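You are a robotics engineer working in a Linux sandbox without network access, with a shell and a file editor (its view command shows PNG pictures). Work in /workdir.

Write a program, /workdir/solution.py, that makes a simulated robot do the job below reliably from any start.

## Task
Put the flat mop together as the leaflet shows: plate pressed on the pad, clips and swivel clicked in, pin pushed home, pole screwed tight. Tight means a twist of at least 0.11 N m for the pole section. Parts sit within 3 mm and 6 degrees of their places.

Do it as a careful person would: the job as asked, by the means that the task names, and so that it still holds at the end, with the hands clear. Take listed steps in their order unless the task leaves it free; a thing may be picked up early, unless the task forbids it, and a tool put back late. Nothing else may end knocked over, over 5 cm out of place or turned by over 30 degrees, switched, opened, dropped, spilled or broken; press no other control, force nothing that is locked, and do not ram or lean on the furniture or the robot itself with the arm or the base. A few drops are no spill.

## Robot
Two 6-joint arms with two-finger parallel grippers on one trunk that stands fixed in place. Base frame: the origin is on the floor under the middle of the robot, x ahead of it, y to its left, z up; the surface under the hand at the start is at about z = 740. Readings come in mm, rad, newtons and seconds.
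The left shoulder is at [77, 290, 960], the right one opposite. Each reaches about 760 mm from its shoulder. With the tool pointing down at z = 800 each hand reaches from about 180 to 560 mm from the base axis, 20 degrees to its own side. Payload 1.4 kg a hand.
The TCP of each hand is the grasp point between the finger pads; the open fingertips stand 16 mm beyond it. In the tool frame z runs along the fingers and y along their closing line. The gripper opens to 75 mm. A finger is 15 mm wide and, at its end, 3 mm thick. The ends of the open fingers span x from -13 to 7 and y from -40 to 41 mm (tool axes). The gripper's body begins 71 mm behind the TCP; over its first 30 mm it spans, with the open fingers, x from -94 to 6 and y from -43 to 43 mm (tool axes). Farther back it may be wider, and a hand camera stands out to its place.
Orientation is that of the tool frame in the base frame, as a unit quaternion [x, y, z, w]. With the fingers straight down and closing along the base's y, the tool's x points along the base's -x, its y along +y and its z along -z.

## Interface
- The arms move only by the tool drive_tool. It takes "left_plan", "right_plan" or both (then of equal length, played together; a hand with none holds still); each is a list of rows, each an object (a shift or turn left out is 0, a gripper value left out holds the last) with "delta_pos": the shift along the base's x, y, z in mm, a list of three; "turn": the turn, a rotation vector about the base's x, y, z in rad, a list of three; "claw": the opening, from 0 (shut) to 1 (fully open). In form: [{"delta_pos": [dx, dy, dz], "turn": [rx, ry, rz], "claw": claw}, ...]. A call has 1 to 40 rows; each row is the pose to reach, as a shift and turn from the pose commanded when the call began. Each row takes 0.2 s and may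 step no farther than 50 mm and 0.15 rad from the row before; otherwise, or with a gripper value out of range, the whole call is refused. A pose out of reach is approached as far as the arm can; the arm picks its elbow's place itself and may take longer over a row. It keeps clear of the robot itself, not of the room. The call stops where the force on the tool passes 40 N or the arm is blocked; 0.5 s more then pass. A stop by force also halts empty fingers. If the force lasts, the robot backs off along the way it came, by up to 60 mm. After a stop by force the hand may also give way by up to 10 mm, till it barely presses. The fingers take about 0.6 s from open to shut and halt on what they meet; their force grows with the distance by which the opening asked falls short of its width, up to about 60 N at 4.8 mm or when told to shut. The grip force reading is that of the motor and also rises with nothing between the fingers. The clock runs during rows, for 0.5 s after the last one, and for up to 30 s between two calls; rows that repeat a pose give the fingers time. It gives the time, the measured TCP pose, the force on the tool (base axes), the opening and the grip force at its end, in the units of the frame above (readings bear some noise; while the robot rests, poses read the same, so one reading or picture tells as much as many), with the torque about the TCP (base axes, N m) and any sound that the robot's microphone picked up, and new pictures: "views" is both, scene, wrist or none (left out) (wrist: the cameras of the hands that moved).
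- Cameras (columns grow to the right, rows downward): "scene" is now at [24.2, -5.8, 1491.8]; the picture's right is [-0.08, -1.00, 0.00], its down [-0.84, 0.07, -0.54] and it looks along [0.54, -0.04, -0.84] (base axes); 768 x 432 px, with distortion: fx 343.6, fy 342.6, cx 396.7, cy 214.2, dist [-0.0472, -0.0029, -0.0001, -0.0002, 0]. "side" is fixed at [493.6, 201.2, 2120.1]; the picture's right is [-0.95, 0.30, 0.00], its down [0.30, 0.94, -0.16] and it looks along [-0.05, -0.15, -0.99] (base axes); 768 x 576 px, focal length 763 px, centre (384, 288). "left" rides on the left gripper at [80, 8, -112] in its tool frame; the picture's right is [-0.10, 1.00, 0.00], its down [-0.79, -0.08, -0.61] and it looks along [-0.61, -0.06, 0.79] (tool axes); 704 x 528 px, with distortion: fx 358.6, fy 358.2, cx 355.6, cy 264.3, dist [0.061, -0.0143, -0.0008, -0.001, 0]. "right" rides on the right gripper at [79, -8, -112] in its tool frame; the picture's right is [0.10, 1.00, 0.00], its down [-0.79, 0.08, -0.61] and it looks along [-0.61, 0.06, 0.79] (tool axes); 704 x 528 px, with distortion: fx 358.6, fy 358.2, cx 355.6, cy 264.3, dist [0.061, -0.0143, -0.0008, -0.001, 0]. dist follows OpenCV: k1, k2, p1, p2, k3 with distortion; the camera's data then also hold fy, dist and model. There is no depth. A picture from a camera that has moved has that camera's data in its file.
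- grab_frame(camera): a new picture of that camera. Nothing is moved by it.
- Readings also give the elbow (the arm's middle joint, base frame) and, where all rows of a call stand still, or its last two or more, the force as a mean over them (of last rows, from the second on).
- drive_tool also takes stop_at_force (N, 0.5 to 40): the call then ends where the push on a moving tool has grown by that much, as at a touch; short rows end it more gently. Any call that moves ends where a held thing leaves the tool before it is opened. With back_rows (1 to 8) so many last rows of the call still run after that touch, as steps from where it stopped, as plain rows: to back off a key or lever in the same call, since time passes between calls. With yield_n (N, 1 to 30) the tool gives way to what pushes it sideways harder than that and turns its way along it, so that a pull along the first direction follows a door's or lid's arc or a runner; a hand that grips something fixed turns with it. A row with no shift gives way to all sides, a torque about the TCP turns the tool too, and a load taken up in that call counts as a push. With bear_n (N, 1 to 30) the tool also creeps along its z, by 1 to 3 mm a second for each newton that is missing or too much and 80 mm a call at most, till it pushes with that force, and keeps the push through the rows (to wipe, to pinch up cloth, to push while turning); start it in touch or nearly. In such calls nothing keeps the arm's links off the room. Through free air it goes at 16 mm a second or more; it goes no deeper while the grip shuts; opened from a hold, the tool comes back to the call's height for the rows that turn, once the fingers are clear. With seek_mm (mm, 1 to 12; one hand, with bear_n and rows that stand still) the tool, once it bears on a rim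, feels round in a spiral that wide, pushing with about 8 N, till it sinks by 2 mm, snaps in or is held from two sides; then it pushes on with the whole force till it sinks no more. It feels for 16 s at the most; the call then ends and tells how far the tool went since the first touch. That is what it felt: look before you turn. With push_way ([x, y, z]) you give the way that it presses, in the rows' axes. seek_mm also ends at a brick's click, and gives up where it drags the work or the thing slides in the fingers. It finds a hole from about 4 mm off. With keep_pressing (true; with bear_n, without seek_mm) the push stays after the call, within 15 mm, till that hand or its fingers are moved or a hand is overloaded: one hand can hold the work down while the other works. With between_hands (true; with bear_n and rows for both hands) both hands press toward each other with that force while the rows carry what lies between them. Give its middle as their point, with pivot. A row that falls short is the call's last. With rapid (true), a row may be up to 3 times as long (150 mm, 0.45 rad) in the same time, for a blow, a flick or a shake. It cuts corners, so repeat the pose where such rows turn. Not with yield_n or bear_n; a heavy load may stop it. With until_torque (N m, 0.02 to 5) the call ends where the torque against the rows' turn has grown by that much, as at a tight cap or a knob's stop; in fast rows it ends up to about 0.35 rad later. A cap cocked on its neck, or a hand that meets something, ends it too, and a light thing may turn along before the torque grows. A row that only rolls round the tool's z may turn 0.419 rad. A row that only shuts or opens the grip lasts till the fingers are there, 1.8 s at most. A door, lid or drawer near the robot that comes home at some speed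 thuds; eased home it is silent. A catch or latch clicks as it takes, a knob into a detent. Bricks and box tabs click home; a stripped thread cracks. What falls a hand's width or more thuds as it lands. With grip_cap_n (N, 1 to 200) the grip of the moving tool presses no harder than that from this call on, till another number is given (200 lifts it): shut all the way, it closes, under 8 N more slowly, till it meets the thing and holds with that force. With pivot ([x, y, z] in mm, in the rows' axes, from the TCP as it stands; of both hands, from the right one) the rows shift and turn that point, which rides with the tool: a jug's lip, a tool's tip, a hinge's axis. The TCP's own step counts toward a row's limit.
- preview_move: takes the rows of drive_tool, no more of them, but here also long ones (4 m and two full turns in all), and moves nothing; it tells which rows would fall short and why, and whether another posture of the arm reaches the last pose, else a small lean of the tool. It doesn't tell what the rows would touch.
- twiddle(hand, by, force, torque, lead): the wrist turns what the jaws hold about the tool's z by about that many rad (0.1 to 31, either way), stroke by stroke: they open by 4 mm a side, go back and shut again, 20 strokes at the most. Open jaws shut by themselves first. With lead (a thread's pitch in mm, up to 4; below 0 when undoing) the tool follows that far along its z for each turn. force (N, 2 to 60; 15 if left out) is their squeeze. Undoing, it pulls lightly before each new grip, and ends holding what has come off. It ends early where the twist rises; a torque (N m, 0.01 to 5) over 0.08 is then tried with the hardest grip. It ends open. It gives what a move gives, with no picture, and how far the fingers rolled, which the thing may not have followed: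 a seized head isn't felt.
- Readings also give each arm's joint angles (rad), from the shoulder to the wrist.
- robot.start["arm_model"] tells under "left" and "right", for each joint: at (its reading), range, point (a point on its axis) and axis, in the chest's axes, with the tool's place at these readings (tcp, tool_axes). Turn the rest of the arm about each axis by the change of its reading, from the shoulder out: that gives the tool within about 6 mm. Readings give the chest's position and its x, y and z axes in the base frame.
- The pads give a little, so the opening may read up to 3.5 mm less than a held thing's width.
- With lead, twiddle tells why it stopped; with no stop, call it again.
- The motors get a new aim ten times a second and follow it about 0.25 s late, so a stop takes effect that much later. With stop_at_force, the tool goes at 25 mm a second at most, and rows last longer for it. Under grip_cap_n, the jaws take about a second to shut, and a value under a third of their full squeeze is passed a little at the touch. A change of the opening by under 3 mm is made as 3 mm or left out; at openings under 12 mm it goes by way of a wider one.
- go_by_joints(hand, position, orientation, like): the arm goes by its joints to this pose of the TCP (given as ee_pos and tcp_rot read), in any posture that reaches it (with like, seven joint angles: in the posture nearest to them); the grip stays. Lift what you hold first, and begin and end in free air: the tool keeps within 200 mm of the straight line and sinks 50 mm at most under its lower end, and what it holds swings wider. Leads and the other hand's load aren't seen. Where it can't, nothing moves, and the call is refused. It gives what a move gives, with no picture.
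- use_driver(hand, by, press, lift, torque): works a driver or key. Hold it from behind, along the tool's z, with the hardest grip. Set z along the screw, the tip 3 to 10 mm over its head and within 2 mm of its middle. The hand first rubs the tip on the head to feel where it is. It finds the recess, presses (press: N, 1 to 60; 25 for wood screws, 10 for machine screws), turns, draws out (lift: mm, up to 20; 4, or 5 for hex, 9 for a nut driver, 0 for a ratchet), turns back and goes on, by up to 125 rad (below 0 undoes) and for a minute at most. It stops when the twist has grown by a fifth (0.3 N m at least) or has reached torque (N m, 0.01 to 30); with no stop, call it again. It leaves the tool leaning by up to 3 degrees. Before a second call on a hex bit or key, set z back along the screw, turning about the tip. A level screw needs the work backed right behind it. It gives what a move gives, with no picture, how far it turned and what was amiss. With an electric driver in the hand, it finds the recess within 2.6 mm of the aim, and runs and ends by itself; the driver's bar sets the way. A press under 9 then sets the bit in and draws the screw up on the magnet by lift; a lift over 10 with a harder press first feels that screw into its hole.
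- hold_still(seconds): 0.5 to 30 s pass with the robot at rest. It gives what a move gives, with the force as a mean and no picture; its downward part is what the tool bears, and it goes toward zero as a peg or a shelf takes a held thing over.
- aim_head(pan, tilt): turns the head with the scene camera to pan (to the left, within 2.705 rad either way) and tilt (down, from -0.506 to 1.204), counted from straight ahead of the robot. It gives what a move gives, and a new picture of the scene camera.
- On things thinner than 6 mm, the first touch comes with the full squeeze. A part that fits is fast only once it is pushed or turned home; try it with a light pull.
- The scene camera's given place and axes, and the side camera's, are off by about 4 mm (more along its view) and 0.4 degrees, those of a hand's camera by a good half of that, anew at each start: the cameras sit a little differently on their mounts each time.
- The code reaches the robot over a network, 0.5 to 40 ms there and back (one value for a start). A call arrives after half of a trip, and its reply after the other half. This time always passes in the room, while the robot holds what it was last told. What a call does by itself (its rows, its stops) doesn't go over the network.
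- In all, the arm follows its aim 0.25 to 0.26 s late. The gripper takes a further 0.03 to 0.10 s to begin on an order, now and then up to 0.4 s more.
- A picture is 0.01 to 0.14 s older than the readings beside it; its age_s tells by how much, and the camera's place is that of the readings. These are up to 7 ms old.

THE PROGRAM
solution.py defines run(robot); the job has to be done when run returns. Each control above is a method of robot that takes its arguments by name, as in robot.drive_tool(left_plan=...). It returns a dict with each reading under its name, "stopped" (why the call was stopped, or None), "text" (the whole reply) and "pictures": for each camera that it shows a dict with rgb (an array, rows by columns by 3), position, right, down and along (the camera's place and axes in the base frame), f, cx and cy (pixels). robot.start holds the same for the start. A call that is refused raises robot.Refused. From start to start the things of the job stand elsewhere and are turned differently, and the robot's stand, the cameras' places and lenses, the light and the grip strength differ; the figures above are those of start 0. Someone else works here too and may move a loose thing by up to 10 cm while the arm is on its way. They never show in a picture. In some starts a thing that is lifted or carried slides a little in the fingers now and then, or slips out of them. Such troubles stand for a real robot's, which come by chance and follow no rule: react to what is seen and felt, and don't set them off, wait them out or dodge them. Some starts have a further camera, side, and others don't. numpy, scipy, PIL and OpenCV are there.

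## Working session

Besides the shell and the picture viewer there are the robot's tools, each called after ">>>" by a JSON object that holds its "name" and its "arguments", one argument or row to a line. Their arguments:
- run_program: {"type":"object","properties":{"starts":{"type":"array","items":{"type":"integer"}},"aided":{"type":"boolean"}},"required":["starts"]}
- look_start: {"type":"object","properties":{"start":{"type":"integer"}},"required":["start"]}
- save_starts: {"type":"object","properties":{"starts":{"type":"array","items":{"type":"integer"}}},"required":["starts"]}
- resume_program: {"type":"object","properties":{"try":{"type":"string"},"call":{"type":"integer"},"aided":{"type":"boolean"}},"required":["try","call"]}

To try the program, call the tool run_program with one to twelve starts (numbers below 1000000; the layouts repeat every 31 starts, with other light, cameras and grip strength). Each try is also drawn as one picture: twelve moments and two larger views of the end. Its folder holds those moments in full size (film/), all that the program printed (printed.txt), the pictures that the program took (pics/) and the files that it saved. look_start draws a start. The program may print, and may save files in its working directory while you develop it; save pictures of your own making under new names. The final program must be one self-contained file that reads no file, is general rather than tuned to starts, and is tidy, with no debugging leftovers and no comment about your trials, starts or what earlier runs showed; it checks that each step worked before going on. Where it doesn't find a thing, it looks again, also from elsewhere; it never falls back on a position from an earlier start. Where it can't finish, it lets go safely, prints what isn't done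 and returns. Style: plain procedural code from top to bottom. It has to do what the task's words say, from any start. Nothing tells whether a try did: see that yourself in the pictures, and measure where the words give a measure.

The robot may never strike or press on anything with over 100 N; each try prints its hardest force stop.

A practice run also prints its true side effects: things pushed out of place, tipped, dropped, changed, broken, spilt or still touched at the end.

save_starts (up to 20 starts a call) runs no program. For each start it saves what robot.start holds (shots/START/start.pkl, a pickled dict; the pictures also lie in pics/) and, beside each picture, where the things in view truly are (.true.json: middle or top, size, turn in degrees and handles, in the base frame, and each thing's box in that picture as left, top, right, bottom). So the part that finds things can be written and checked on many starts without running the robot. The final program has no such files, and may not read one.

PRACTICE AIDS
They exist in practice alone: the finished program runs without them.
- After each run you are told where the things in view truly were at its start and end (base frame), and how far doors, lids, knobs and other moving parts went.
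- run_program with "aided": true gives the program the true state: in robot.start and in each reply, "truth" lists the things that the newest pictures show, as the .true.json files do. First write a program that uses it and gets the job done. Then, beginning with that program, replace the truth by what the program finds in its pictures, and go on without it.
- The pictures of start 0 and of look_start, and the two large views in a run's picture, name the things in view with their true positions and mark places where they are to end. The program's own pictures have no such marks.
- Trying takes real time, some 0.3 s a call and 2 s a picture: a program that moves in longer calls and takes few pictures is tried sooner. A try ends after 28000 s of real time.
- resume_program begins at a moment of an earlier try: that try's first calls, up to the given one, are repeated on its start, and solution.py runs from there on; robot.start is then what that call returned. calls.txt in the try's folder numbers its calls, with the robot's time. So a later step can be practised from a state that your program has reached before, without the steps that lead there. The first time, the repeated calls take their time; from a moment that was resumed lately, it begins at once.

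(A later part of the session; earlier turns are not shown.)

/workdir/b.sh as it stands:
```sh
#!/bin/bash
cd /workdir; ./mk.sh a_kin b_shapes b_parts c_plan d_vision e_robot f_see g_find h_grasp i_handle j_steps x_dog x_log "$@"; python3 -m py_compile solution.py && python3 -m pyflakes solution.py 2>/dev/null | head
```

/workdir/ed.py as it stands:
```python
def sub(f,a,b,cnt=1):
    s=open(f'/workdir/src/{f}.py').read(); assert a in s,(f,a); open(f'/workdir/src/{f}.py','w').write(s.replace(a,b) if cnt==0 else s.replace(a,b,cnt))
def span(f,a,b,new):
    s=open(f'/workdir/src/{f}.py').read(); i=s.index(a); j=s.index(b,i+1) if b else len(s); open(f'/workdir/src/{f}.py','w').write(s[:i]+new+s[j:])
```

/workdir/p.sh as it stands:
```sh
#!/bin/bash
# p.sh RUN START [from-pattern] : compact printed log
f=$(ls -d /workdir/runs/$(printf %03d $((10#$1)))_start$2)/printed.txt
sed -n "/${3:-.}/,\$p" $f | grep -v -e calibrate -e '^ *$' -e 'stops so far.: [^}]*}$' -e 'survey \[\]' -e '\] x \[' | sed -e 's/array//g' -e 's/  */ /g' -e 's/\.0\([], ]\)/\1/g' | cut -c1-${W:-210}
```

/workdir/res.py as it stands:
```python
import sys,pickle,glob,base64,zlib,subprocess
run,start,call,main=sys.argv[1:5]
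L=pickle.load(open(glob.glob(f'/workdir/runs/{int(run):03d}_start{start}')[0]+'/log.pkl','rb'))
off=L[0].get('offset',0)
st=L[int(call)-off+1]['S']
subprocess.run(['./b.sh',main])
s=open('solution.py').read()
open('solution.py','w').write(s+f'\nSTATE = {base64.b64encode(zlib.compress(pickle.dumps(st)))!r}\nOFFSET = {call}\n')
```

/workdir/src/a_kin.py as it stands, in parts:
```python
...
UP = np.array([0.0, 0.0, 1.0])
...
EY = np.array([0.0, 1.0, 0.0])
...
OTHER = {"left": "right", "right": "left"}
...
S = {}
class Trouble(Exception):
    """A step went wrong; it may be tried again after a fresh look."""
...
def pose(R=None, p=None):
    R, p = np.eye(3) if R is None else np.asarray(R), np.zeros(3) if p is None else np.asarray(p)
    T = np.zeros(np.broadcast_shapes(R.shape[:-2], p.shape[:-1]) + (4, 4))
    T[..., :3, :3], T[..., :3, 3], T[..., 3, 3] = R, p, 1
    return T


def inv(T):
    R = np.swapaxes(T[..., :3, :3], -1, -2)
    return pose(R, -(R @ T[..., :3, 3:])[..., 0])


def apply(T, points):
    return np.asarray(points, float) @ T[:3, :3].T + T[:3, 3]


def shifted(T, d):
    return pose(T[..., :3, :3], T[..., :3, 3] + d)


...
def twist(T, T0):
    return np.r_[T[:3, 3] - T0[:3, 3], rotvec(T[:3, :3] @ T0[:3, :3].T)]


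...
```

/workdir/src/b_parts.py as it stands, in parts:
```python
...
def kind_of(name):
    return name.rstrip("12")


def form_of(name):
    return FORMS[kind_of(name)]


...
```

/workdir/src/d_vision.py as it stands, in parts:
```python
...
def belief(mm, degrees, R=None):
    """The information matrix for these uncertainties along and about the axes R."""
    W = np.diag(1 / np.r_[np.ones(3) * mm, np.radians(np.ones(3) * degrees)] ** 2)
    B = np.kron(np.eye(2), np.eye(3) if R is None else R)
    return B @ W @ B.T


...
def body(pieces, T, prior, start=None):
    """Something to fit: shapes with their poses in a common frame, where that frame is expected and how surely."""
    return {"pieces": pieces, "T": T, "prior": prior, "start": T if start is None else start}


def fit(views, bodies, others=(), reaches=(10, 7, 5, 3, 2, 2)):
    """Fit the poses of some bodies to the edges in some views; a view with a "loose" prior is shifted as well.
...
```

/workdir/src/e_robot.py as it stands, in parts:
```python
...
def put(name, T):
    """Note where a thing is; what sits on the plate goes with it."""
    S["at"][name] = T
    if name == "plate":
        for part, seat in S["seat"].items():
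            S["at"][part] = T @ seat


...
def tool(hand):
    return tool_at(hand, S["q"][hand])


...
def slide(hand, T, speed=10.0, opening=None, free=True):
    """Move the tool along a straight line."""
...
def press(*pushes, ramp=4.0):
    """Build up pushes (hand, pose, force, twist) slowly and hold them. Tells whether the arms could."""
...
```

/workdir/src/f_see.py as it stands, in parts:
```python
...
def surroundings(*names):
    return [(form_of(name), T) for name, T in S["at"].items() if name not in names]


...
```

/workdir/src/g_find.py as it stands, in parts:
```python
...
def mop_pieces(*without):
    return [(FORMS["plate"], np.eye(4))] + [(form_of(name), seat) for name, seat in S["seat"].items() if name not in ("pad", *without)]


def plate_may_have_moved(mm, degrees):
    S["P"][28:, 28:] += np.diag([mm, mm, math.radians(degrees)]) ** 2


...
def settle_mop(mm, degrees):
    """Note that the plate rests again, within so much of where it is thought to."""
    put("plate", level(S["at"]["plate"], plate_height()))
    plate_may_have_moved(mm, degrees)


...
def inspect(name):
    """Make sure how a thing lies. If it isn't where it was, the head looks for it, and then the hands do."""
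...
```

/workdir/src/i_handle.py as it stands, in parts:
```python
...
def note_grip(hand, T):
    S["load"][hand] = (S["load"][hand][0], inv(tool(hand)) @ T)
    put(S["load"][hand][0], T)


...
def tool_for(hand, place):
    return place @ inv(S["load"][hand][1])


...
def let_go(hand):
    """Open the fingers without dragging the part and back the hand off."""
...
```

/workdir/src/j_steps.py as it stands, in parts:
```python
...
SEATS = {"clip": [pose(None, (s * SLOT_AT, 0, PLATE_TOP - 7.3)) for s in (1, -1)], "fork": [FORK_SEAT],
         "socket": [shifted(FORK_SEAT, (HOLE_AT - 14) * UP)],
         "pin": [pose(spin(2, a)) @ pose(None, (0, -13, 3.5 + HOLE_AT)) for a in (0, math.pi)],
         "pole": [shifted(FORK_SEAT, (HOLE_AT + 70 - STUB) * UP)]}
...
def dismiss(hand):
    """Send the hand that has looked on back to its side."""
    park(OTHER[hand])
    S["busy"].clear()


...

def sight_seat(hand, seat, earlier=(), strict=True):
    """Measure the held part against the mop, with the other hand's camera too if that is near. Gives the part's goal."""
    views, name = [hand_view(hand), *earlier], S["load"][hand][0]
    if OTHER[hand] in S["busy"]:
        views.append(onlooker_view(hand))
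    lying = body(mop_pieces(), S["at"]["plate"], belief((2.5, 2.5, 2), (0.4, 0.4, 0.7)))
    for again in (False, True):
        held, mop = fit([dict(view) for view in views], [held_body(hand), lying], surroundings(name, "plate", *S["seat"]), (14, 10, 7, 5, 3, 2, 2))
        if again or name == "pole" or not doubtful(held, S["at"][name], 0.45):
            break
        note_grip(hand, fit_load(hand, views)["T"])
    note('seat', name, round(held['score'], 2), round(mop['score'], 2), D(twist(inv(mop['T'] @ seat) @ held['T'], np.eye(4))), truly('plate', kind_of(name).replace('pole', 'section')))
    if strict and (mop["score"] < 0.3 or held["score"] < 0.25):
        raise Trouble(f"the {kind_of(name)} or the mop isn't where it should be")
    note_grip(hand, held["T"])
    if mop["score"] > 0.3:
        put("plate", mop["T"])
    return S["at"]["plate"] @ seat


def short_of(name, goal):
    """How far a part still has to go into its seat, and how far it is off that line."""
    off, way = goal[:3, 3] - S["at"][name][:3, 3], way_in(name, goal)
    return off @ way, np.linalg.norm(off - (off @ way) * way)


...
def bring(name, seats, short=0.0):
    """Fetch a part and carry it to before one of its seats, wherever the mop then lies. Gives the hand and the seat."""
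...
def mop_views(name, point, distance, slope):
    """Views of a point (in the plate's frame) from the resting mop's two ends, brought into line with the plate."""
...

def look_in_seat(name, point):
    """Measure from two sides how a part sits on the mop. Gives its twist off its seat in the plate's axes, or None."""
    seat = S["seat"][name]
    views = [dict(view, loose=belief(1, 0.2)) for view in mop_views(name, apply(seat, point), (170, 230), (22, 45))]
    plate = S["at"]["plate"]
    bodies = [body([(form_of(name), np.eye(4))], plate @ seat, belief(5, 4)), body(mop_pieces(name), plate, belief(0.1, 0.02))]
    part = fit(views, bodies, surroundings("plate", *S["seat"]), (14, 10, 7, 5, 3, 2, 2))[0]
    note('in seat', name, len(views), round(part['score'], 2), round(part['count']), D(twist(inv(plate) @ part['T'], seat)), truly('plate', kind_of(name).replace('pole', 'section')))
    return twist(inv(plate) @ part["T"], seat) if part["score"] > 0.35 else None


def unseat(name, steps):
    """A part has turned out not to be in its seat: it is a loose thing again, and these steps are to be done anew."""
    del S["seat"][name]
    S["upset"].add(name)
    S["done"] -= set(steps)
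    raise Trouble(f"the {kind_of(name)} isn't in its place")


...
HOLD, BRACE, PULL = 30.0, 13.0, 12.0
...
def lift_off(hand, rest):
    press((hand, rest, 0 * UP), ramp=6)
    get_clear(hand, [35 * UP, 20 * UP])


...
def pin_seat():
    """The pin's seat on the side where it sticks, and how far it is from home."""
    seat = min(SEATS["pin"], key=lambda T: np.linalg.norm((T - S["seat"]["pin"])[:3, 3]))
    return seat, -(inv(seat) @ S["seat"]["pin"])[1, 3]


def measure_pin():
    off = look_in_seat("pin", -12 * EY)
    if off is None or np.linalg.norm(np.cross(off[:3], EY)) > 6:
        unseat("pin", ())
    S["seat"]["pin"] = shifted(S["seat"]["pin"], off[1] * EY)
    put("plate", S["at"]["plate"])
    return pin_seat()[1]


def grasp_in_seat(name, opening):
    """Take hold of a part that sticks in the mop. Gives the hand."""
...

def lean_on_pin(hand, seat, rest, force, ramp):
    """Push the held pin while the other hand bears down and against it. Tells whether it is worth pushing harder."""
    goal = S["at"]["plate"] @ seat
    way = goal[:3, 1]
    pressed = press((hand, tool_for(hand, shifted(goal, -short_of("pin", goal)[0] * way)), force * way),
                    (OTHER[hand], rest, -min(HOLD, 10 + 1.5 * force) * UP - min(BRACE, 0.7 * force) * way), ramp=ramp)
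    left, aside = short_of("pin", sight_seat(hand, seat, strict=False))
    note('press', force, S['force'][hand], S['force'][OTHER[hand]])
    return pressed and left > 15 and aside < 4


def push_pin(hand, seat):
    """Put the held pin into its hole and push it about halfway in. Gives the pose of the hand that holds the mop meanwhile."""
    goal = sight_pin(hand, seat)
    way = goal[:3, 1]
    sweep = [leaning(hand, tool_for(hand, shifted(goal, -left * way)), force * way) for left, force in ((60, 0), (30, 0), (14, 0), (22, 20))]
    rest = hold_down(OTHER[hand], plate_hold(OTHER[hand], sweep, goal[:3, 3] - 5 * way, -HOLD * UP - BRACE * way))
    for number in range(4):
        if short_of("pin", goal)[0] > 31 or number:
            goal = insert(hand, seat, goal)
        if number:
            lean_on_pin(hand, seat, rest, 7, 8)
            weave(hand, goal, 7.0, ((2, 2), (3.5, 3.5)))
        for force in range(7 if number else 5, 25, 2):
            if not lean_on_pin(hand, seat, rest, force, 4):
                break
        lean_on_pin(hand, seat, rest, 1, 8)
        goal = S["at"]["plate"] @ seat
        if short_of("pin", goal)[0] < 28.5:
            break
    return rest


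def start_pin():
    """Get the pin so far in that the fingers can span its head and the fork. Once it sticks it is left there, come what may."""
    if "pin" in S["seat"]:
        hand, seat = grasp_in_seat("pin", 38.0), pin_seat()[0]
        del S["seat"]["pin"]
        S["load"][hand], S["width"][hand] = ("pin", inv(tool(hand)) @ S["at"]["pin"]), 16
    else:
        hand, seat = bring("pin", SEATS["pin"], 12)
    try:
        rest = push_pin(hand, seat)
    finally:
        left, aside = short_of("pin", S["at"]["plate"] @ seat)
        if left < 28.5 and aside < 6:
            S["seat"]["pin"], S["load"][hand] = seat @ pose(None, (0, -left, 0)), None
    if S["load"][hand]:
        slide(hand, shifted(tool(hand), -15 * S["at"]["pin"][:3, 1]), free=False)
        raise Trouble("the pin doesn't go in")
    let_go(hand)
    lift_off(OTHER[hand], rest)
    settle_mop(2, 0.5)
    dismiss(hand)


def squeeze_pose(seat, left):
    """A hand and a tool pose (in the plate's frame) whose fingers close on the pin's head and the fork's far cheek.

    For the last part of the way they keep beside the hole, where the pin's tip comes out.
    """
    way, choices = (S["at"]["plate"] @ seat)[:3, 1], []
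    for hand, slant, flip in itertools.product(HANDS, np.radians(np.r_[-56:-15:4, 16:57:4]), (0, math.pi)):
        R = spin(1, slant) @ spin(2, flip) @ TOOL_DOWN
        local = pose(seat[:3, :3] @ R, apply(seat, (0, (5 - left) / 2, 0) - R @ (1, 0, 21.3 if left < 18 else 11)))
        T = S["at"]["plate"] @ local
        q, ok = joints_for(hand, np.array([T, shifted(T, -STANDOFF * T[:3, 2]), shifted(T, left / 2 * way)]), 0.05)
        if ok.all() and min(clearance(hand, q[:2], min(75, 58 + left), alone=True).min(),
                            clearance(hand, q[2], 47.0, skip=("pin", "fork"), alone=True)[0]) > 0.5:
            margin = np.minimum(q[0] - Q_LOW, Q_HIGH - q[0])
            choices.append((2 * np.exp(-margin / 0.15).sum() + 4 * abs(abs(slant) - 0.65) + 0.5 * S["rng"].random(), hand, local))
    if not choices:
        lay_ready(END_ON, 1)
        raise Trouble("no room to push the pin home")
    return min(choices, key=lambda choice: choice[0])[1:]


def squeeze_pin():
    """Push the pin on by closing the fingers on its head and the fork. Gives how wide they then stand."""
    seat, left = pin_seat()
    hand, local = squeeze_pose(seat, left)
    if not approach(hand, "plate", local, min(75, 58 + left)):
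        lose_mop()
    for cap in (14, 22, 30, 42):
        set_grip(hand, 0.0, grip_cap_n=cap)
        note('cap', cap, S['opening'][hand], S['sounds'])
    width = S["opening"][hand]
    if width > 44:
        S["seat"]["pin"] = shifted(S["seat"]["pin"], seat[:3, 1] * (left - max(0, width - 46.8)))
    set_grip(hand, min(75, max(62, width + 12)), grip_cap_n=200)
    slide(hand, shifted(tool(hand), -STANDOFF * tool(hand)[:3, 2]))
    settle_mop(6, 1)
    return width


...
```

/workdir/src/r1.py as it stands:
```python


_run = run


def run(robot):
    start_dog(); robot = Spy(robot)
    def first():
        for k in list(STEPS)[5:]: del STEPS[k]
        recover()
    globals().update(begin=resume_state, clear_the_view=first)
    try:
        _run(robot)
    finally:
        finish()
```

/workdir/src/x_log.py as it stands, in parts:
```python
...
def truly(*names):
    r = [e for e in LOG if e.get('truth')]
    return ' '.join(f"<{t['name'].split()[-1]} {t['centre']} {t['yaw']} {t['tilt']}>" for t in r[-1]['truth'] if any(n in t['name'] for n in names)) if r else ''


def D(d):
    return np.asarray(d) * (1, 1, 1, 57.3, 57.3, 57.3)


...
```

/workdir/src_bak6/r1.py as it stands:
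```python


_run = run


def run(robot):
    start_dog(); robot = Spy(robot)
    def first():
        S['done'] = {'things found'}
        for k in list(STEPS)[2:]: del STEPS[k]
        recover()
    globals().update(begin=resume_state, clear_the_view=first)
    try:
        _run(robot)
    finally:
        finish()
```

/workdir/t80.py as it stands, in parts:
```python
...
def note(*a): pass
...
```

```bash
cd /workdir && cp -r src src_bak7 && cat > t90.py <<'EOF'
from ed import *
sub('j_steps', '''    if strict and (mop["score"] < 0.3 or held["score"] < 0.25):
        raise Trouble(f"the {kind_of(name)} or the mop isn't where it should be")
    note_grip(hand, held["T"])
    if mop["score"] > 0.3:
        put("plate", mop["T"])
''', '''    if mop["score"] < 0.3 or (held["score"] < 0.25 and not half_hidden):
        raise Trouble(f"the {kind_of(name)} or the mop isn't where it should be")
    if held["score"] >= 0.25:
        note_grip(hand, held["T"])
    put("plate", mop["T"])
''')
sub('j_steps', 'earlier=(), strict=True):', 'earlier=(), half_hidden=False):')
span('j_steps', 'def look_in_seat', 'def unseat', '''def look_in_seat(name, point, slides=()):
    """Measure from two sides how a part sits on the mop, if need be also from where it may have slid to.

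    Gives its twist off its seat in the plate's axes, or None.
    """
    seat = S["seat"][name]
    views = [dict(view, loose=belief(1, 0.2)) for view in mop_views(name, apply(seat, point), (170, 230), (22, 45))]
    plate, best = S["at"]["plate"], None
    for start in [seat] + [shifted(seat, shift) for shift in slides]:
        bodies = [body([(form_of(name), np.eye(4))], plate @ start, belief(5, 4)), body(mop_pieces(name), plate, belief(0.1, 0.02))]
        part = fit([dict(view) for view in views], bodies, surroundings("plate", *S["seat"]), (14, 10, 7, 5, 3, 2, 2))[0]
        note('in seat', name, len(views), round(part['score'], 2), round(part['count']), round(part['evidence'], 1), D(twist(inv(plate) @ part['T'], seat)), truly('plate', kind_of(name).replace('pole', 'section')))
        best = part if best is None or part["evidence"] > best["evidence"] else best
        if best["score"] > 0.6:
            break
    return twist(inv(plate) @ best["T"], seat) if best["score"] > 0.35 else None


''')
sub('j_steps', '''    off = look_in_seat("pin", -12 * EY)
''', '''    seat, left = pin_seat()
    off = look_in_seat("pin", -12 * EY, np.outer(left - np.arange(0, 30, 5), seat[:3, 1]))
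''')
span('j_steps', 'def lean_on_pin', 'def push_pin(', '''def lean_on_pin(hand, seat, rest, force, ramp):
    """Push the held pin while the other hand bears down and against it. Tells whether it is worth pushing harder."""
    goal, mop = S["at"]["plate"] @ seat, inv(S["at"]["pin"]) @ S["at"]["plate"]
    way = goal[:3, 1]
    pressed = press((hand, tool_for(hand, shifted(goal, -short_of("pin", goal)[0] * way)), force * way),
                    (OTHER[hand], rest, -min(HOLD, 10 + 1.5 * force) * UP - min(BRACE, 0.7 * force) * way), ramp=ramp)
    try:
        left, aside = short_of("pin", sight_seat(hand, seat, half_hidden=True))
    except Trouble:
        note('the mop has slid')
        put("plate", S["at"]["pin"] @ mop)
        plate_may_have_moved(10, 4)
        return False
    note('press', force, S['force'][hand], S['force'][OTHER[hand]])
    return pressed and left > (15 if force < 15 else 21) and aside < 4


''')
span('j_steps', 'def start_pin', 'def squeeze_pose', '''def pin_sticks(seat):
    """Count the pin as a part of the mop if it is far enough in its hole to stick there. Tells whether it is."""
    left, aside = short_of("pin", S["at"]["plate"] @ seat)
    if -8 < left < 28.5 and aside < 9:
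        S["seat"]["pin"] = seat @ pose(None, (0, -left, 0))
    return "pin" in S["seat"]


def start_pin():
    """Get the pin so far in that the fingers can span its head and the fork. Once it sticks it is left there, come what may."""
    if "pin" in S["upset"]:
        inspect("pin")
        if any(pin_sticks(seat) for seat in SEATS["pin"]):
            return
    if "pin" in S["seat"]:
        hand, seat = grasp_in_seat("pin", 38.0), pin_seat()[0]
        del S["seat"]["pin"]
        S["load"][hand], S["width"][hand] = ("pin", inv(tool(hand)) @ S["at"]["pin"]), 16
    else:
        hand, seat = bring("pin", SEATS["pin"], 12)
    try:
        rest = push_pin(hand, seat)
    finally:
        if pin_sticks(seat):
            S["load"][hand] = None
    if S["load"][hand]:
        slide(hand, shifted(tool(hand), -15 * S["at"]["pin"][:3, 1]), free=False)
        raise Trouble("the pin doesn't go in")
    let_go(hand)
    lift_off(OTHER[hand], rest)
    settle_mop(2, 0.5)
    dismiss(hand)


''')
EOF
PYTHONPATH=. python3 t90.py && grep -n "strict" src/*.py; cat src/e_robot.py | sed -n 1,90p; grep -n "evidence" src/d_vision.py; cat src/r2.py
```

```text
# ---------------------------------------------------------------- moving the arms
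# The arms are commanded by joint angles, which are turned into rows of the nominal tool pose.


def call(control, **arguments):
    try:
        reply = getattr(S["robot"], control)(**arguments)
    except S["robot"].Refused as refusal:
        raise Trouble(f"a move was refused ({refusal})") from None
    take_readings(reply)
    return reply


def read_pose(reply, hand):
    return pose(Rotation.from_quat(reply[hand + "_tcp_rot"]).as_matrix(), reply[hand + "_ee_pos"])


def take_readings(reply):
    for hand in HANDS:
        if hand + "_ee_pos" in reply:
            S["read"][hand] = read_pose(reply, hand)
            S["q"][hand] = (np.delete(reply[hand + "_joint angles"], 2) + nominal_joints(hand, S["read"][hand])[0]) / 2
            S["opening"][hand] = reply[hand + "_opening"]
            S["force"][hand] = np.array(reply[hand + "_contact_force"])
            S["torque"][hand] = np.array(reply[hand + "_wrist_torque"])
            if S["load"][hand]:
                put(S["load"][hand][0], tool(hand) @ S["load"][hand][1])
    S["sounds"] += [str(reply["heard"])] if reply.get("heard") else []


def put(name, T):
    """Note where a thing is; what sits on the plate goes with it."""
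    S["at"][name] = T
    if name == "plate":
        for part, seat in S["seat"].items():
            S["at"][part] = T @ seat


def holder_of(name):
    return next((hand for hand in HANDS if S["load"][hand] and S["load"][hand][0] == name), None)


def tool(hand):
    return tool_at(hand, S["q"][hand])


def send(plans, preview=False, **options):
    """Play joint rows {hand: (rows, opening)}. The fingers move during the last rows; an opening of None holds the grip."""
    length = max(len(rows) for rows, _ in plans.values())
    for first in range(0, length, 40):
        arguments, ends = {}, {}
        for hand, (rows, opening) in plans.items():
            part = np.asarray(rows)[np.minimum(np.arange(first, min(first + 40, length)), len(rows) - 1)]
            steps = [twist(T, S["aim"][hand]) for T in chain(hand, part)[4]]
            grip = {} if opening is None else {"claw": float(np.clip(opening / 75, 0, 1))}
            arguments[hand + "_plan"] = [{"delta_pos": d[:3].tolist(), "turn": d[3:].tolist(), **(grip if k >= length - 7 else {})}
                                         for k, d in enumerate(steps, first)]
            ends[hand] = part[-1]
        if (preview or len(S["busy"]) > 1) and any("would fall short" in key for key in call("preview_move", **arguments)):
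            raise Trouble("an arm would meet the robot or its limits")
        reply = call("drive_tool", **arguments, **options)
        short = [str(value) for key, value in reply.items() if "out of reach" in key]
        for hand in plans:
            S["cmd"][hand] = S["q"][hand] if reply["stopped"] or short else ends[hand]
            S["aim"][hand] = chain(hand, S["cmd"][hand])[4]
        if reply["stopped"] or short:
            S["adrift"].update(plans)
            raise Trouble(reply["stopped"] or short[0])


def timed(hand, path, speed):
    """Rows that follow a joint path from the present command at `speed` mm a row, easing in and out."""
    path = np.vstack([S["cmd"][hand], path])
    path = np.vstack([between(a, b, 0.02) for a, b in zip(path, path[1:])])
    T = chain(hand, path)[4]
    turn = np.arccos(np.clip((np.einsum("nij,nij->n", T[1:, :3, :3], T[:-1, :3, :3]) - 1) / 2, -1, 1))
    cost = np.maximum(np.linalg.norm(np.diff(T[:, :3, 3], axis=0), axis=1) / speed, turn / min(0.14, speed / 250))
    length = np.r_[0, np.cumsum(np.maximum(cost, np.abs(np.diff(path, axis=0)).max(1) / 0.16) + 1e-9)]
    n = math.ceil(length[-1] + 1.5)
    pace = np.minimum(1, 0.4 * np.minimum(np.arange(1, n + 1), np.arange(n, 0, -1)))
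    if pace.sum() < length[-1]:
        pace = np.insert(pace, n // 2, 1.0)
    at = np.cumsum(pace) * length[-1] / pace.sum()
    return np.column_stack([np.interp(at, length, path[:, j]) for j in range(6)])


def follow(hand, path, speed=40.0, opening=None, rest=0):
    rows = timed(hand, path, speed)
191:             "evidence": (1.4 * good[owner == k] - 0.4).sum(), "info": H[6 * k:6 * k + 6, 6 * k:6 * k + 6]} for k in range(count)]


def run(robot):
    start_dog(); robot = Spy(robot)
    try:
        resume_state(robot)
        measure_pad()
        globals().update(dismiss=lambda hand: None)
        hand, goal = peel_plate()
        note('after', truly('pad', 'plate'))
        h = OTHER[hand]
        slide(h, shifted(tool(h), 10 * UP), free=False); note('after', truly('pad', 'plate'))
        # does the plate stick again at a light touch?
        T = tool(hand)
        for f in (0, 3, 8):
            come_in(hand, tool_for(hand, goal), -UP, 1.0)
            T = tool(hand)
            press((hand, T, -f * UP)); note('touch', f, S['force'][hand], truly('pad', 'plate'))
            press((hand, T, 0 * UP), ramp=8)
            slide(hand, shifted(T, 14 * UP), free=False); note('up', truly('pad', 'plate'))
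    finally:
        finish()
```

```bash
cd /workdir && PYTHONPATH=. python3 - <<'EOF'
from ed import *
sub('j_steps', '''        plate_may_have_moved(10, 4)
        return False
''', '''        settle_mop(10, 4)
        return False
''')
EOF
cat t80.py | head -50; for d in runs/044_start* runs/043_start*; do grep -a "in seat pin" $d/printed.txt | awk -v d=$d '{print d, $1, $7, $8}' ; done | awk '{printf "%s %s %s %s; ", substr($1,6), $2,$3,$4}'
```

```text
exec(open('dev.py').read())
for f in ('i_handle','j_steps'): exec(open(f'/workdir/src/{f}.py').read())
def note(*a): pass
def diag(name):
    T0=S['at'][name]; print(name,T0[:3,3],np.degrees(heading(T0)),T0[2,:3])
    tb=GRASPS[kind_of(name)]
    for hand in HANDS:
        T=T0@tb['T']; down=T[:,2,2]<0.1
        q,ok=joints_for(hand,T,0.07); ok&=down
        back,ok2=joints_for(hand,shifted(T,-STANDOFF*T[:,:3,2]),0.02); ok3=joints_for(hand,shifted(T,STANDOFF*UP),0.02)[1]
        c=handling_costs(hand,name,T0,np.ones(len(T),bool))
        print(hand,'down',down.sum(),'ik',ok.sum(),'back',(ok&ok2).sum(),'up',(ok&ok2&ok3).sum(),'clear',np.isfinite(c).sum(),c.min())
        for k in np.flatnonzero(ok)[::max(1,ok.sum()//6)]:
            w=tb['width'][k]
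            print('   w',w,'tilt',round(np.degrees(tool_tilts(name,T0)[k])),np.degrees(q[k]).round(),ok2[k],ok3[k],'clr',clearance(hand,q[k],open_for(w),alone=True).round(1),clearance(hand,back[k],open_for(w),alone=True).round(1),'wrist',chain(hand,q[k])[3].round())
if __name__=='__main__':
  for st,i,name in ((20,237,'fork'),(25,164,'fork'),(18,267,'pin'),(23,23,'plate')):
    L=load(43,st); restore(L[i]); print('==',st); diag(name)
044_start14 [468 0.88 67; 044_start14 [485 0.85 54; 044_start18 [539 0.94 105; 044_start18 [607 0.89 76; 044_start18 [625 0.85 57; 044_start20 [393 0.81 55; 044_start20 [411 0.89 60; 044_start23 [458 0.11 7; 044_start25 [380 0.84 68; 044_start25 [397 0.92 58; 044_start26 [457 0.87 63; 044_start26 [474 0.85 57; 044_start27 [376 0.89 71; 044_start27 [391 0.92 59; 044_start28 [592 0.84 61; 044_start28 [607 0.82 54; 044_start29 [371 0.86 65; 044_start29 [390 0.93 60; 044_start30 [400 0.86 71; 044_start30 [418 0.83 53; 044_start31 [547 0.84 58; 044_start31 [567 0.85 52; 044_start34 [396 0.8 62; 044_start34 [413 0.78 49; 043_start15 [482 0.94 58; 043_start15 [497 0.88 48; 043_start16 [477 0.77 55; 043_start16 [496 0.91 42; 043_start17 [353 0.92 72; 043_start17 [370 0.87 53; 043_start19 [371 0.84 68; 043_start19 [388 0.91 53; 043_start21 [417 0.82 66; 043_start21 [435 0.85 58; 043_start22 [384 0.85 65; 043_start22 [402 0.75 44; 043_start24 [361 0.78 57; 043_start24 [378 0.93 48; 
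```

```bash
cd /workdir && sed -i 's/list(STEPS)\[5:\]/list(STEPS)[7:]/' src/r1.py && sed -n 444,460p runs/044_start23/calls.txt | cut -c1-100 && python3 res.py 44 23 452 r1 && python3 -m pyflakes solution.py | head
```

```text
444 701.6 s grab_frame
445 702.7 s preview_move
446 704.0 s drive_tool
447 704.0 s preview_move
448 705.8 s drive_tool
449 705.8 s preview_move
450 707.8 s drive_tool
451 707.8 s preview_move
452 709.4 s drive_tool
453 714.3 s drive_tool
454 721.2 s drive_tool
455 726.0 s drive_tool
456 726.0 s grab_frame
457 733.6 s drive_tool
458 733.6 s grab_frame
459 734.5 s preview_move
460 735.6 s drive_tool
python3.13: No module named pyflakes
```

>>> {"name": "resume_program", "arguments": {
  "try": "044_start23",
  "call": 452,
  "aided": true
}}

```text
start 23: the program ran to its end; ended at 837 s after 51 calls; force stops 0; side effects: none; picture: runs/045_start23/film.png
truly, at the start (base frame, mm): mop pad middle [415.0, 20.0, 744.0], turned -90.0 degrees; mop plate middle [219.0, 121.0, 752.0], turned -86.0 degrees; pole socket middle [512.0, -67.0, 782.0], turned -19.0 degrees; hinge pin middle [254.0, -94.0, 748.0], turned 39.0 degrees; end clip middle [300.0, 336.0, 751.0], turned 55.0 degrees; end clip middle [352.0, 238.0, 751.0], turned 121.0 degrees; swivel fork middle [393.0, 343.0, 753.0], turned 27.0 degrees; pole section middle [412.0, -296.0, 885.0], turned -63.0 degrees; mop parts holder middle [394.0, -260.0, 758.0], turned -63.0 degrees
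truly, at the end (base frame, mm): mop pad middle [352.0, 80.0, 744.0], turned -164.0 degrees; mop plate middle [354.0, 80.0, 761.0], turned -164.0 degrees; pole socket middle [353.0, 81.0, 819.0], turned 16.0 degrees; hinge pin middle [356.0, 72.0, 791.0], turned 15.0 degrees; end clip middle [484.0, 118.0, 764.0], turned 16.0 degrees; end clip middle [224.0, 43.0, 764.0], turned 16.0 degrees; swivel fork middle [354.0, 80.0, 778.0], turned 16.0 degrees; pole section middle [412.0, -296.0, 885.0], turned -63.0 degrees
                                                                                                                                                                                                                                                                                                                                                                                                                                                                                                                                                                                                                                                                                                                                                                                                                                                                                                                                                                                                                                                                                                                                                                                                                                                                                                                                                                                                                                                                                                                                                                                                                                                                                                                                                                                                                                                                                                                                                  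                                                                                                                                                                                                                                                                                                                                                                                                                                                                                                                                                                                                       
real time 135 cpu 15 calls 52 pictures 11
```

```bash
cd /workdir && W=170 ./p.sh 045 23 | head -40; python3 res.py 44 23 468 r1
```

```text
[463 t=729] look round {'leaflet': 0.94, 'holder': 0.6, 'pole': 0.64} set()
[463 t=729] STEP pin pushed home
[467 t=743] in seat pin 2 0.12 6 -12.4 [-3.28 0.65 4.44 -3.38 -0.36 1.35] <plate [352, 86, 761] -166 0> <pin [360, 61, 793] 20 6>
[467 t=743] in seat pin 2 0.15 9 -10.7 [-2.02 6.61 -3.25 -0.27 -0.04 0.02] <plate [352, 86, 761] -166 0> <pin [360, 61, 793] 20 6>
[467 t=743] in seat pin 2 0.17 10 -9.2 [-3.62 4.8 -2.24 -1.13 -0.18 0.34] <plate [352, 86, 761] -166 0> <pin [360, 61, 793] 20 6>
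[467 t=743] in seat pin 2 0.86 70 65.2 [ 2.43 -12.95 2.28 -4.93 0.75 6. ] <plate [352, 86, 761] -166 0> <pin [360, 61, 793] 20 6>
[473 t=760] at grasp [-0.08 0.86 0.33 0.36 0.08 0.01]
[474 t=766] cap 14 66.5 ['snap']
[475 t=767] cap 22 64.2 ['snap']
[476 t=768] cap 30 59.1 ['snap']
[477 t=770] cap 42 54.3 ['snap']
[483 t=786] in seat pin 2 0.78 49 44 [ 0.84 1.09 0.6 -1.69 1.12 1.93] <plate [353, 82, 761] -165 0> <pin [357, 69, 792] 18 3>
[488 t=801] at grasp [ 0.25 0.98 -1.3 0.33 0.15 0.07]
[489 t=807] cap 14 52.4 ['snap']
[490 t=808] cap 22 48.6 ['snap']
[491 t=809] cap 30 47.5 ['snap']
[492 t=810] cap 42 47.5 ['snap']
[498 t=828] in seat pin 2 0.83 51 46.4 [-0.11 -0.96 0.36 -1.56 0.53 -0.02] <plate [354, 80, 761] -164 0> <pin [356, 72, 791] 15 3>
The mop is put together.
real time 135 cpu 15 calls 52 pictures 11
```

>>> {"name": "resume_program", "arguments": {
  "try": "044_start23",
  "call": 468,
  "aided": true
}}

```text
start 23: the program ran to its end; ended at 916 s after 57 calls; force stops 0; side effects: none; picture: runs/046_start23/film.png
truly, at the start (base frame, mm): mop pad middle [415.0, 20.0, 744.0], turned -90.0 degrees; mop plate middle [219.0, 121.0, 752.0], turned -86.0 degrees; pole socket middle [512.0, -67.0, 782.0], turned -19.0 degrees; hinge pin middle [254.0, -94.0, 748.0], turned 39.0 degrees; end clip middle [300.0, 336.0, 751.0], turned 55.0 degrees; end clip middle [352.0, 238.0, 751.0], turned 121.0 degrees; swivel fork middle [393.0, 343.0, 753.0], turned 27.0 degrees; pole section middle [412.0, -296.0, 885.0], turned -63.0 degrees; mop parts holder middle [394.0, -260.0, 758.0], turned -63.0 degrees
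truly, at the end (base frame, mm): mop pad middle [353.0, 77.0, 744.0], turned -163.0 degrees; mop plate middle [355.0, 78.0, 761.0], turned -163.0 degrees; pole socket middle [355.0, 78.0, 819.0], turned 17.0 degrees; hinge pin middle [358.0, 70.0, 791.0], turned 17.0 degrees; end clip middle [484.0, 117.0, 764.0], turned 16.0 degrees; end clip middle [225.0, 39.0, 764.0], turned 17.0 degrees; swivel fork middle [355.0, 78.0, 778.0], turned 17.0 degrees; pole section middle [412.0, -296.0, 885.0], turned -63.0 degrees
                                                                                                                                                                                                                                                                                                                                                                                                                                                                                                                                                                                                                                                                                                                                                                                                                                                                                                                                                                                                                                                                                                                                                                                                                                                                                                                                                                                                                                                                                                                                                                                                                                                                                                                                                                                                                                                                                                                                                  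                                                                                                                                                                                                                                                                                                                                                                                                                                                                                                                                                                                                       
real time 162 cpu 17 calls 58 pictures 17
```

```bash
cd /workdir && W=150 ./p.sh 046 23 | head -8; echo ---14; W=170 ./p.sh 044 14 | awk -F'[[ ]' '$2>=100 && $2<200' | cut -c1-170 | head -60
```

```text
[474 t=768] look round {'leaflet': 0.93, 'holder': 0.6, 'pole': 0.64, 'pin': 0.44} {'pin'}
[478 t=780] in seat socket 2 0.76 88 76.8 [-2.93 -1.66 -1.04 -1.07 1.44 0.51] <plate [352, 86, 761] -166 0> <socket [351, 86, 819] 15 0>
[478 t=780] STEP pin pushed home
[484 t=795] examine pin 3 (0.86, 0.85, ([-0.01, -0.09, 1. ]), ([359.53, 60.53, 791.9 ])) <pin [360, 61, 793] 20 6>
[488 t=809] in seat pin 2 0.84 66 61.4 [ 2.37 1.24 2.37 -4.75 0.16 5.98] <plate [352, 86, 761] -166 0> <pin [360, 61, 793] 20 6>
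[494 t=827] at grasp [-0.35 -1.04 0.4 0.26 0.07 0.36]
[495 t=833] cap 14 66.7 ['snap']
[496 t=834] cap 22 65.2 ['snap']
---14
[101 t=192] press 11 [-0.2 -0.3 11.3] []
[103 t=193] press 15 [ 0.8 -0.2 15.2] []
[105 t=194] REPLY drive_tool None {'heard': 'snap'}
[105 t=194] press 19 [ 1.8 0.3 19. ] ['snap']
[109 t=199] STEP second clip clicked in
[113 t=206] spot clip2 None
[115 t=210] spot clip2 None
[117 t=213] spot clip2 None
[119 t=218] look round {'leaflet': 0.9, 'holder': 0.55, 'pole': 0.59, 'socket': 0.61, 'pin': 0.3, 'fork': 0.9, 'clip2': 0.54} {'clip2'}
[125 t=235] examine clip2 3 (0.28, 0.15, ([-1. , 0. , 0.01]), ([676.21, 644.58, 753.9 ])) <clip [184, -76, 751] 3 0> <clip [437, 183, 764] 60 0>
[127 t=243] hunt clip2 [260. 520. 765.] (0.2, 0.53)
[130 t=256] hunt clip2 [ 420. -340. 765.] (0.31, 0.11)
[133 t=270] hunt clip2 [580. 80. 765.] None
[136 t=280] hunt clip2 [ 600. -140. 765.] None
[138 t=283] hunt clip2 [ 500. -500. 765.] (0.51, 0.55)
[144 t=296] examine clip2 3 (0.25, 0.2, ([-0.99, 0. , -0.13]), ([ 475.9 , -816.35, 757.34])) <clip [184, -76, 751] 3 0> <clip [437, 183, 764] 60 0>
[147 t=306] hunt clip2 [260. 520. 765.] (0.71, 0.58)
[153 t=318] examine clip2 3 (0.27, 0.19, ([ 0., -0., 1.]), ([235.04, 633.65, 752.45])) <clip [184, -76, 751] 3 0> <clip [437, 183, 764] 60 0>
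[153 t=318] TROUBLE the clip can't be found
[159 t=327] look round {'leaflet': 0.9, 'holder': 0.57, 'pole': 0.59, 'socket': 0.61, 'pin': 0.32, 'fork': 0.88, 'clip2': 0.4} {'clip2'}
[159 t=327] STEP second clip clicked in
[165 t=336] examine clip2 3 (0.14, 0.16, ([ 0., 0., -1.]), ([215.6 , 638.68, 750.54])) <clip [184, -76, 751] 3 0> <clip [437, 183, 764] 60 0>
[167 t=343] look round {'leaflet': 0.91, 'holder': 0.56, 'pole': 0.6, 'socket': 0.62, 'pin': 0.31, 'fork': 0.89, 'clip2': 0.41} {'clip2'}
[173 t=361] examine clip2 3 (0.57, 0.37, ([0.01, 0. , 1. ]), ([187.4 , -68.48, 750.54])) <clip [184, -76, 751] 3 0> <clip [437, 183, 764] 60 0>
[176 t=378] plan clip2 right final 62 tilts [19.66 20. ] [307.42 -40.33 752.7 ]
[179 t=394] spot clip2 (0.67, 52, 9, ([-1.04, -0.77, 0.81, 0.02, 0.01, 0.05]))
[181 t=401] at grasp [-0.27 -1.02 -0.35 0.09 -0.16 -0.2 ]
[183 t=404] route 785 15 100 2
[185 t=407] load clip2 0.98 60 [ 1.44 0.11 -0.1 -0.09 1.15 0.36]
[186 t=407] leaning plate 0.31 19 [ 0.01 -0.02 1. 752.21]
[188 t=410] load clip2 0.98 60 [ 0.08 -0.03 -0.01 0.11 0.32 0.06]
[189 t=410] leaning plate 0.31 19 [ 0.01 -0.01 1. 752.71]
[191 t=412] load clip2 0.98 60 [-0.03 0.08 0.08 -0.03 0.1 0.05]
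[192 t=412] leaning plate 0.34 22 [ 0.01 -0.03 1. 753.49]
[192 t=412] TROUBLE the mop isn't where it was seen
[195 t=416] route 826 10 60 4
```

```bash
cd /workdir && W=170 ./p.sh 044 14 | awk -F'[[ ]' '$2>=192 && $2<240' | cut -c1-170 | head -30;  W=200 ./p.sh 044 14 | head -8;  W=170 ./p.sh 044 14 | awk -F'[[ ]' '$2>=60 && $2<100' | cut -c1-170 | head -30
```

```text
[192 t=412] leaning plate 0.34 22 [ 0.01 -0.03 1. 753.49]
[192 t=412] TROUBLE the mop isn't where it was seen
[195 t=416] route 826 10 60 4
[203 t=438] look round {'leaflet': 0.9, 'plate': 0.82, 'holder': 0.54, 'pole': 0.59, 'socket': 0.61, 'pin': 0.28, 'fork': 0.9, 'clip2': 0.79} {'clip2', 'plate'}
[205 t=444] STEP second clip clicked in
[212 t=460] examine clip2 3 (0.75, 0.73, ([ 0.01, -0.01, 1. ]), ([ 332.97, -480.82, 750.75])) <clip [316, -492, 751] 26 0> <clip [437, 183, 764] 60 0>
[215 t=475] plan clip2 right final 26 tilts [0.84 0. ] [305.01 -40.1 752.7 ]
[218 t=483] spot clip2 (0.87, 73, 9, ([ 0.16, -0.36, -0.72, -0.11, 0.06, -0.02]))
[220 t=486] spot clip2 (0.86, 72, 9, ([ 0.37, -0.14, 0. , -0.34, -0.1 , -0.03]))
[221 t=490] at grasp [ 0.08 -0.02 0.48 -0.15 -0.11 0.14]
[224 t=493] load clip2 0.91 36 [-0.55 0.21 -0.54 0.18 -0.3 -0.03]
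[224 t=493] route 826 10 60 3
[226 t=500] load clip2 0.96 38 [ 0.69 -0.04 -0.79 0.02 0.91 -0.08]
[229 t=503] seat clip2 0.96 0.93 [-0.98 0.68 18.95 0.37 0.09 0.01] <plate [370, 66, 761] -120 0> <clip [303, -52, 782] 60 1> <clip [437, 183, 764] 60 0>
[230 t=507] stroke 0 [-1.11 0.13 12.44]
[231 t=511] stroke 1 [ 0.42 -0.71 13.1 ]
[232 t=515] stroke 2 [-0.25 -0.4 12.7 ]
[233 t=517] went on [-0.41 0.7 1.77]
[234 t=517] seat clip2 0.92 0.92 [ 0.35 0.08 2.42 -1.47 0.04 -0.21] <plate [370, 66, 761] -120 0> <clip [304, -51, 765] 60 1> <clip [437, 183, 764] 60 0>
[234 t=517] insert clip2 0 2.4 0.4 [ 0.3 -0.4 4.9]
[236 t=519] press 6 [ 0.7 -0.7 8.6] []
[238 t=520] press 11 [ 0.8 0.7 13.8] []
[2 t=7] STEP things found
[4 t=8] survey {'leaflet': 0.91, 'plate': 0.82, 'pad': 0.85, 'holder': 0.56, 'pole': 0.59, 'socket': 0.61, 'pin': 0.31, 'fork': 0.89, 'clip1': 0.87, 'clip2': 0.46}
[17 t=44] STEP plate pressed on the pad
[19 t=47] spot pad (0.99, 239, 9, ([-2.01, 4.95, -1.84, -0.31, -0.7 , 3.35]))
[21 t=55] plan plate right final 40.6 tilts [5. 5.] [420.22 -5.5 749. ]
[26 t=70] at grasp [-0.22 0.12 0.59 0.17 -0.18 0.08]
[29 t=72] load plate 0.82 148 [-0.03 0.22 -0.36 -0.07 -0.06 -0.03]
[29 t=72] route 817 15 100 2
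[62 t=120] pad 3 0.7 0.01 1 [-1.96 0.34 34.68 -0.3 0.43 0.38] <pad [417, -19, 779] -98 0> <plate [418, -19, 795] -98 0>
[62 t=120] hangs 0.57 225 [-0.55 -1.33 0.22 0.43 0.2 0.01]
[63 t=125] bench [370. 80. 749.] 63.025357464390545 1.2131904210441187
[63 t=125] route 785 15 100 2
[65 t=127] load plate 0.8 146 [-0.05 0.01 0.12 -0.04 -0.04 0.01]
[66 t=131] set down plate [-0.25 0.68 1.05 -0.02 -0.11 -0.07]
[76 t=150] fringe 2 0.55 212 [ 0.26 0.91 -9. 0. -0. 0.03] <pad [370, 67, 744] -120 0> <plate [371, 67, 761] -120 0>
[76 t=150] STEP first clip clicked in
[80 t=155] spot clip1 (0.58, 48, 0.66, ([-14.81, 5.89, -1.65, -0.07, 0. , 3.7 ]))
[80 t=155] plan clip1 left final 26 tilts [0.07 0. ] [432.18 200.38 752.7 ]
[82 t=161] spot clip1 (0.83, 69, 9, ([1.53, 0.23, 1.5 , 0.03, 0.23, 0.32]))
[84 t=164] spot clip1 (0.82, 69, 9, ([-0.41, 0.56, -1.15, -0.17, -0.08, -0.15]))
[85 t=168] at grasp [ 0.31 -1.4 0.12 -0.04 -0.07 0.09]
[88 t=170] load clip1 0.85 36 [ 1.47 -0.13 0.24 -0.17 -0.35 -0. ]
[88 t=170] route 785 15 100 2
[90 t=175] load clip1 0.85 36 [ 0.59 0. -0.77 0.18 0.57 -0.11]
[93 t=179] seat clip1 0.98 0.92 [-0.24 2.01 19.02 0.41 0.06 0.07] <plate [371, 67, 761] -120 0> <clip [184, -76, 751] 3 0> <clip [437, 184, 782] 60 0>
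[94 t=183] stroke 0 [-0.36 -0.71 12.55]
[95 t=186] stroke 1 [-0.05 -0.28 12.78]
[96 t=189] went on [0.2 0.6 1.54]
[97 t=189] seat clip1 0.94 0.93 [-0.15 0.45 1.81 0.26 -0.3 -0.21] <plate [371, 67, 761] -120 0> <clip [184, -76, 751] 3 0> <clip [438, 184, 765] 60 0>
[97 t=189] insert clip1 0 1.8 0.5 [1.2 0.4 2.5]
[99 t=190] press 6 [ 1.2 -0.1 7.9] []
```

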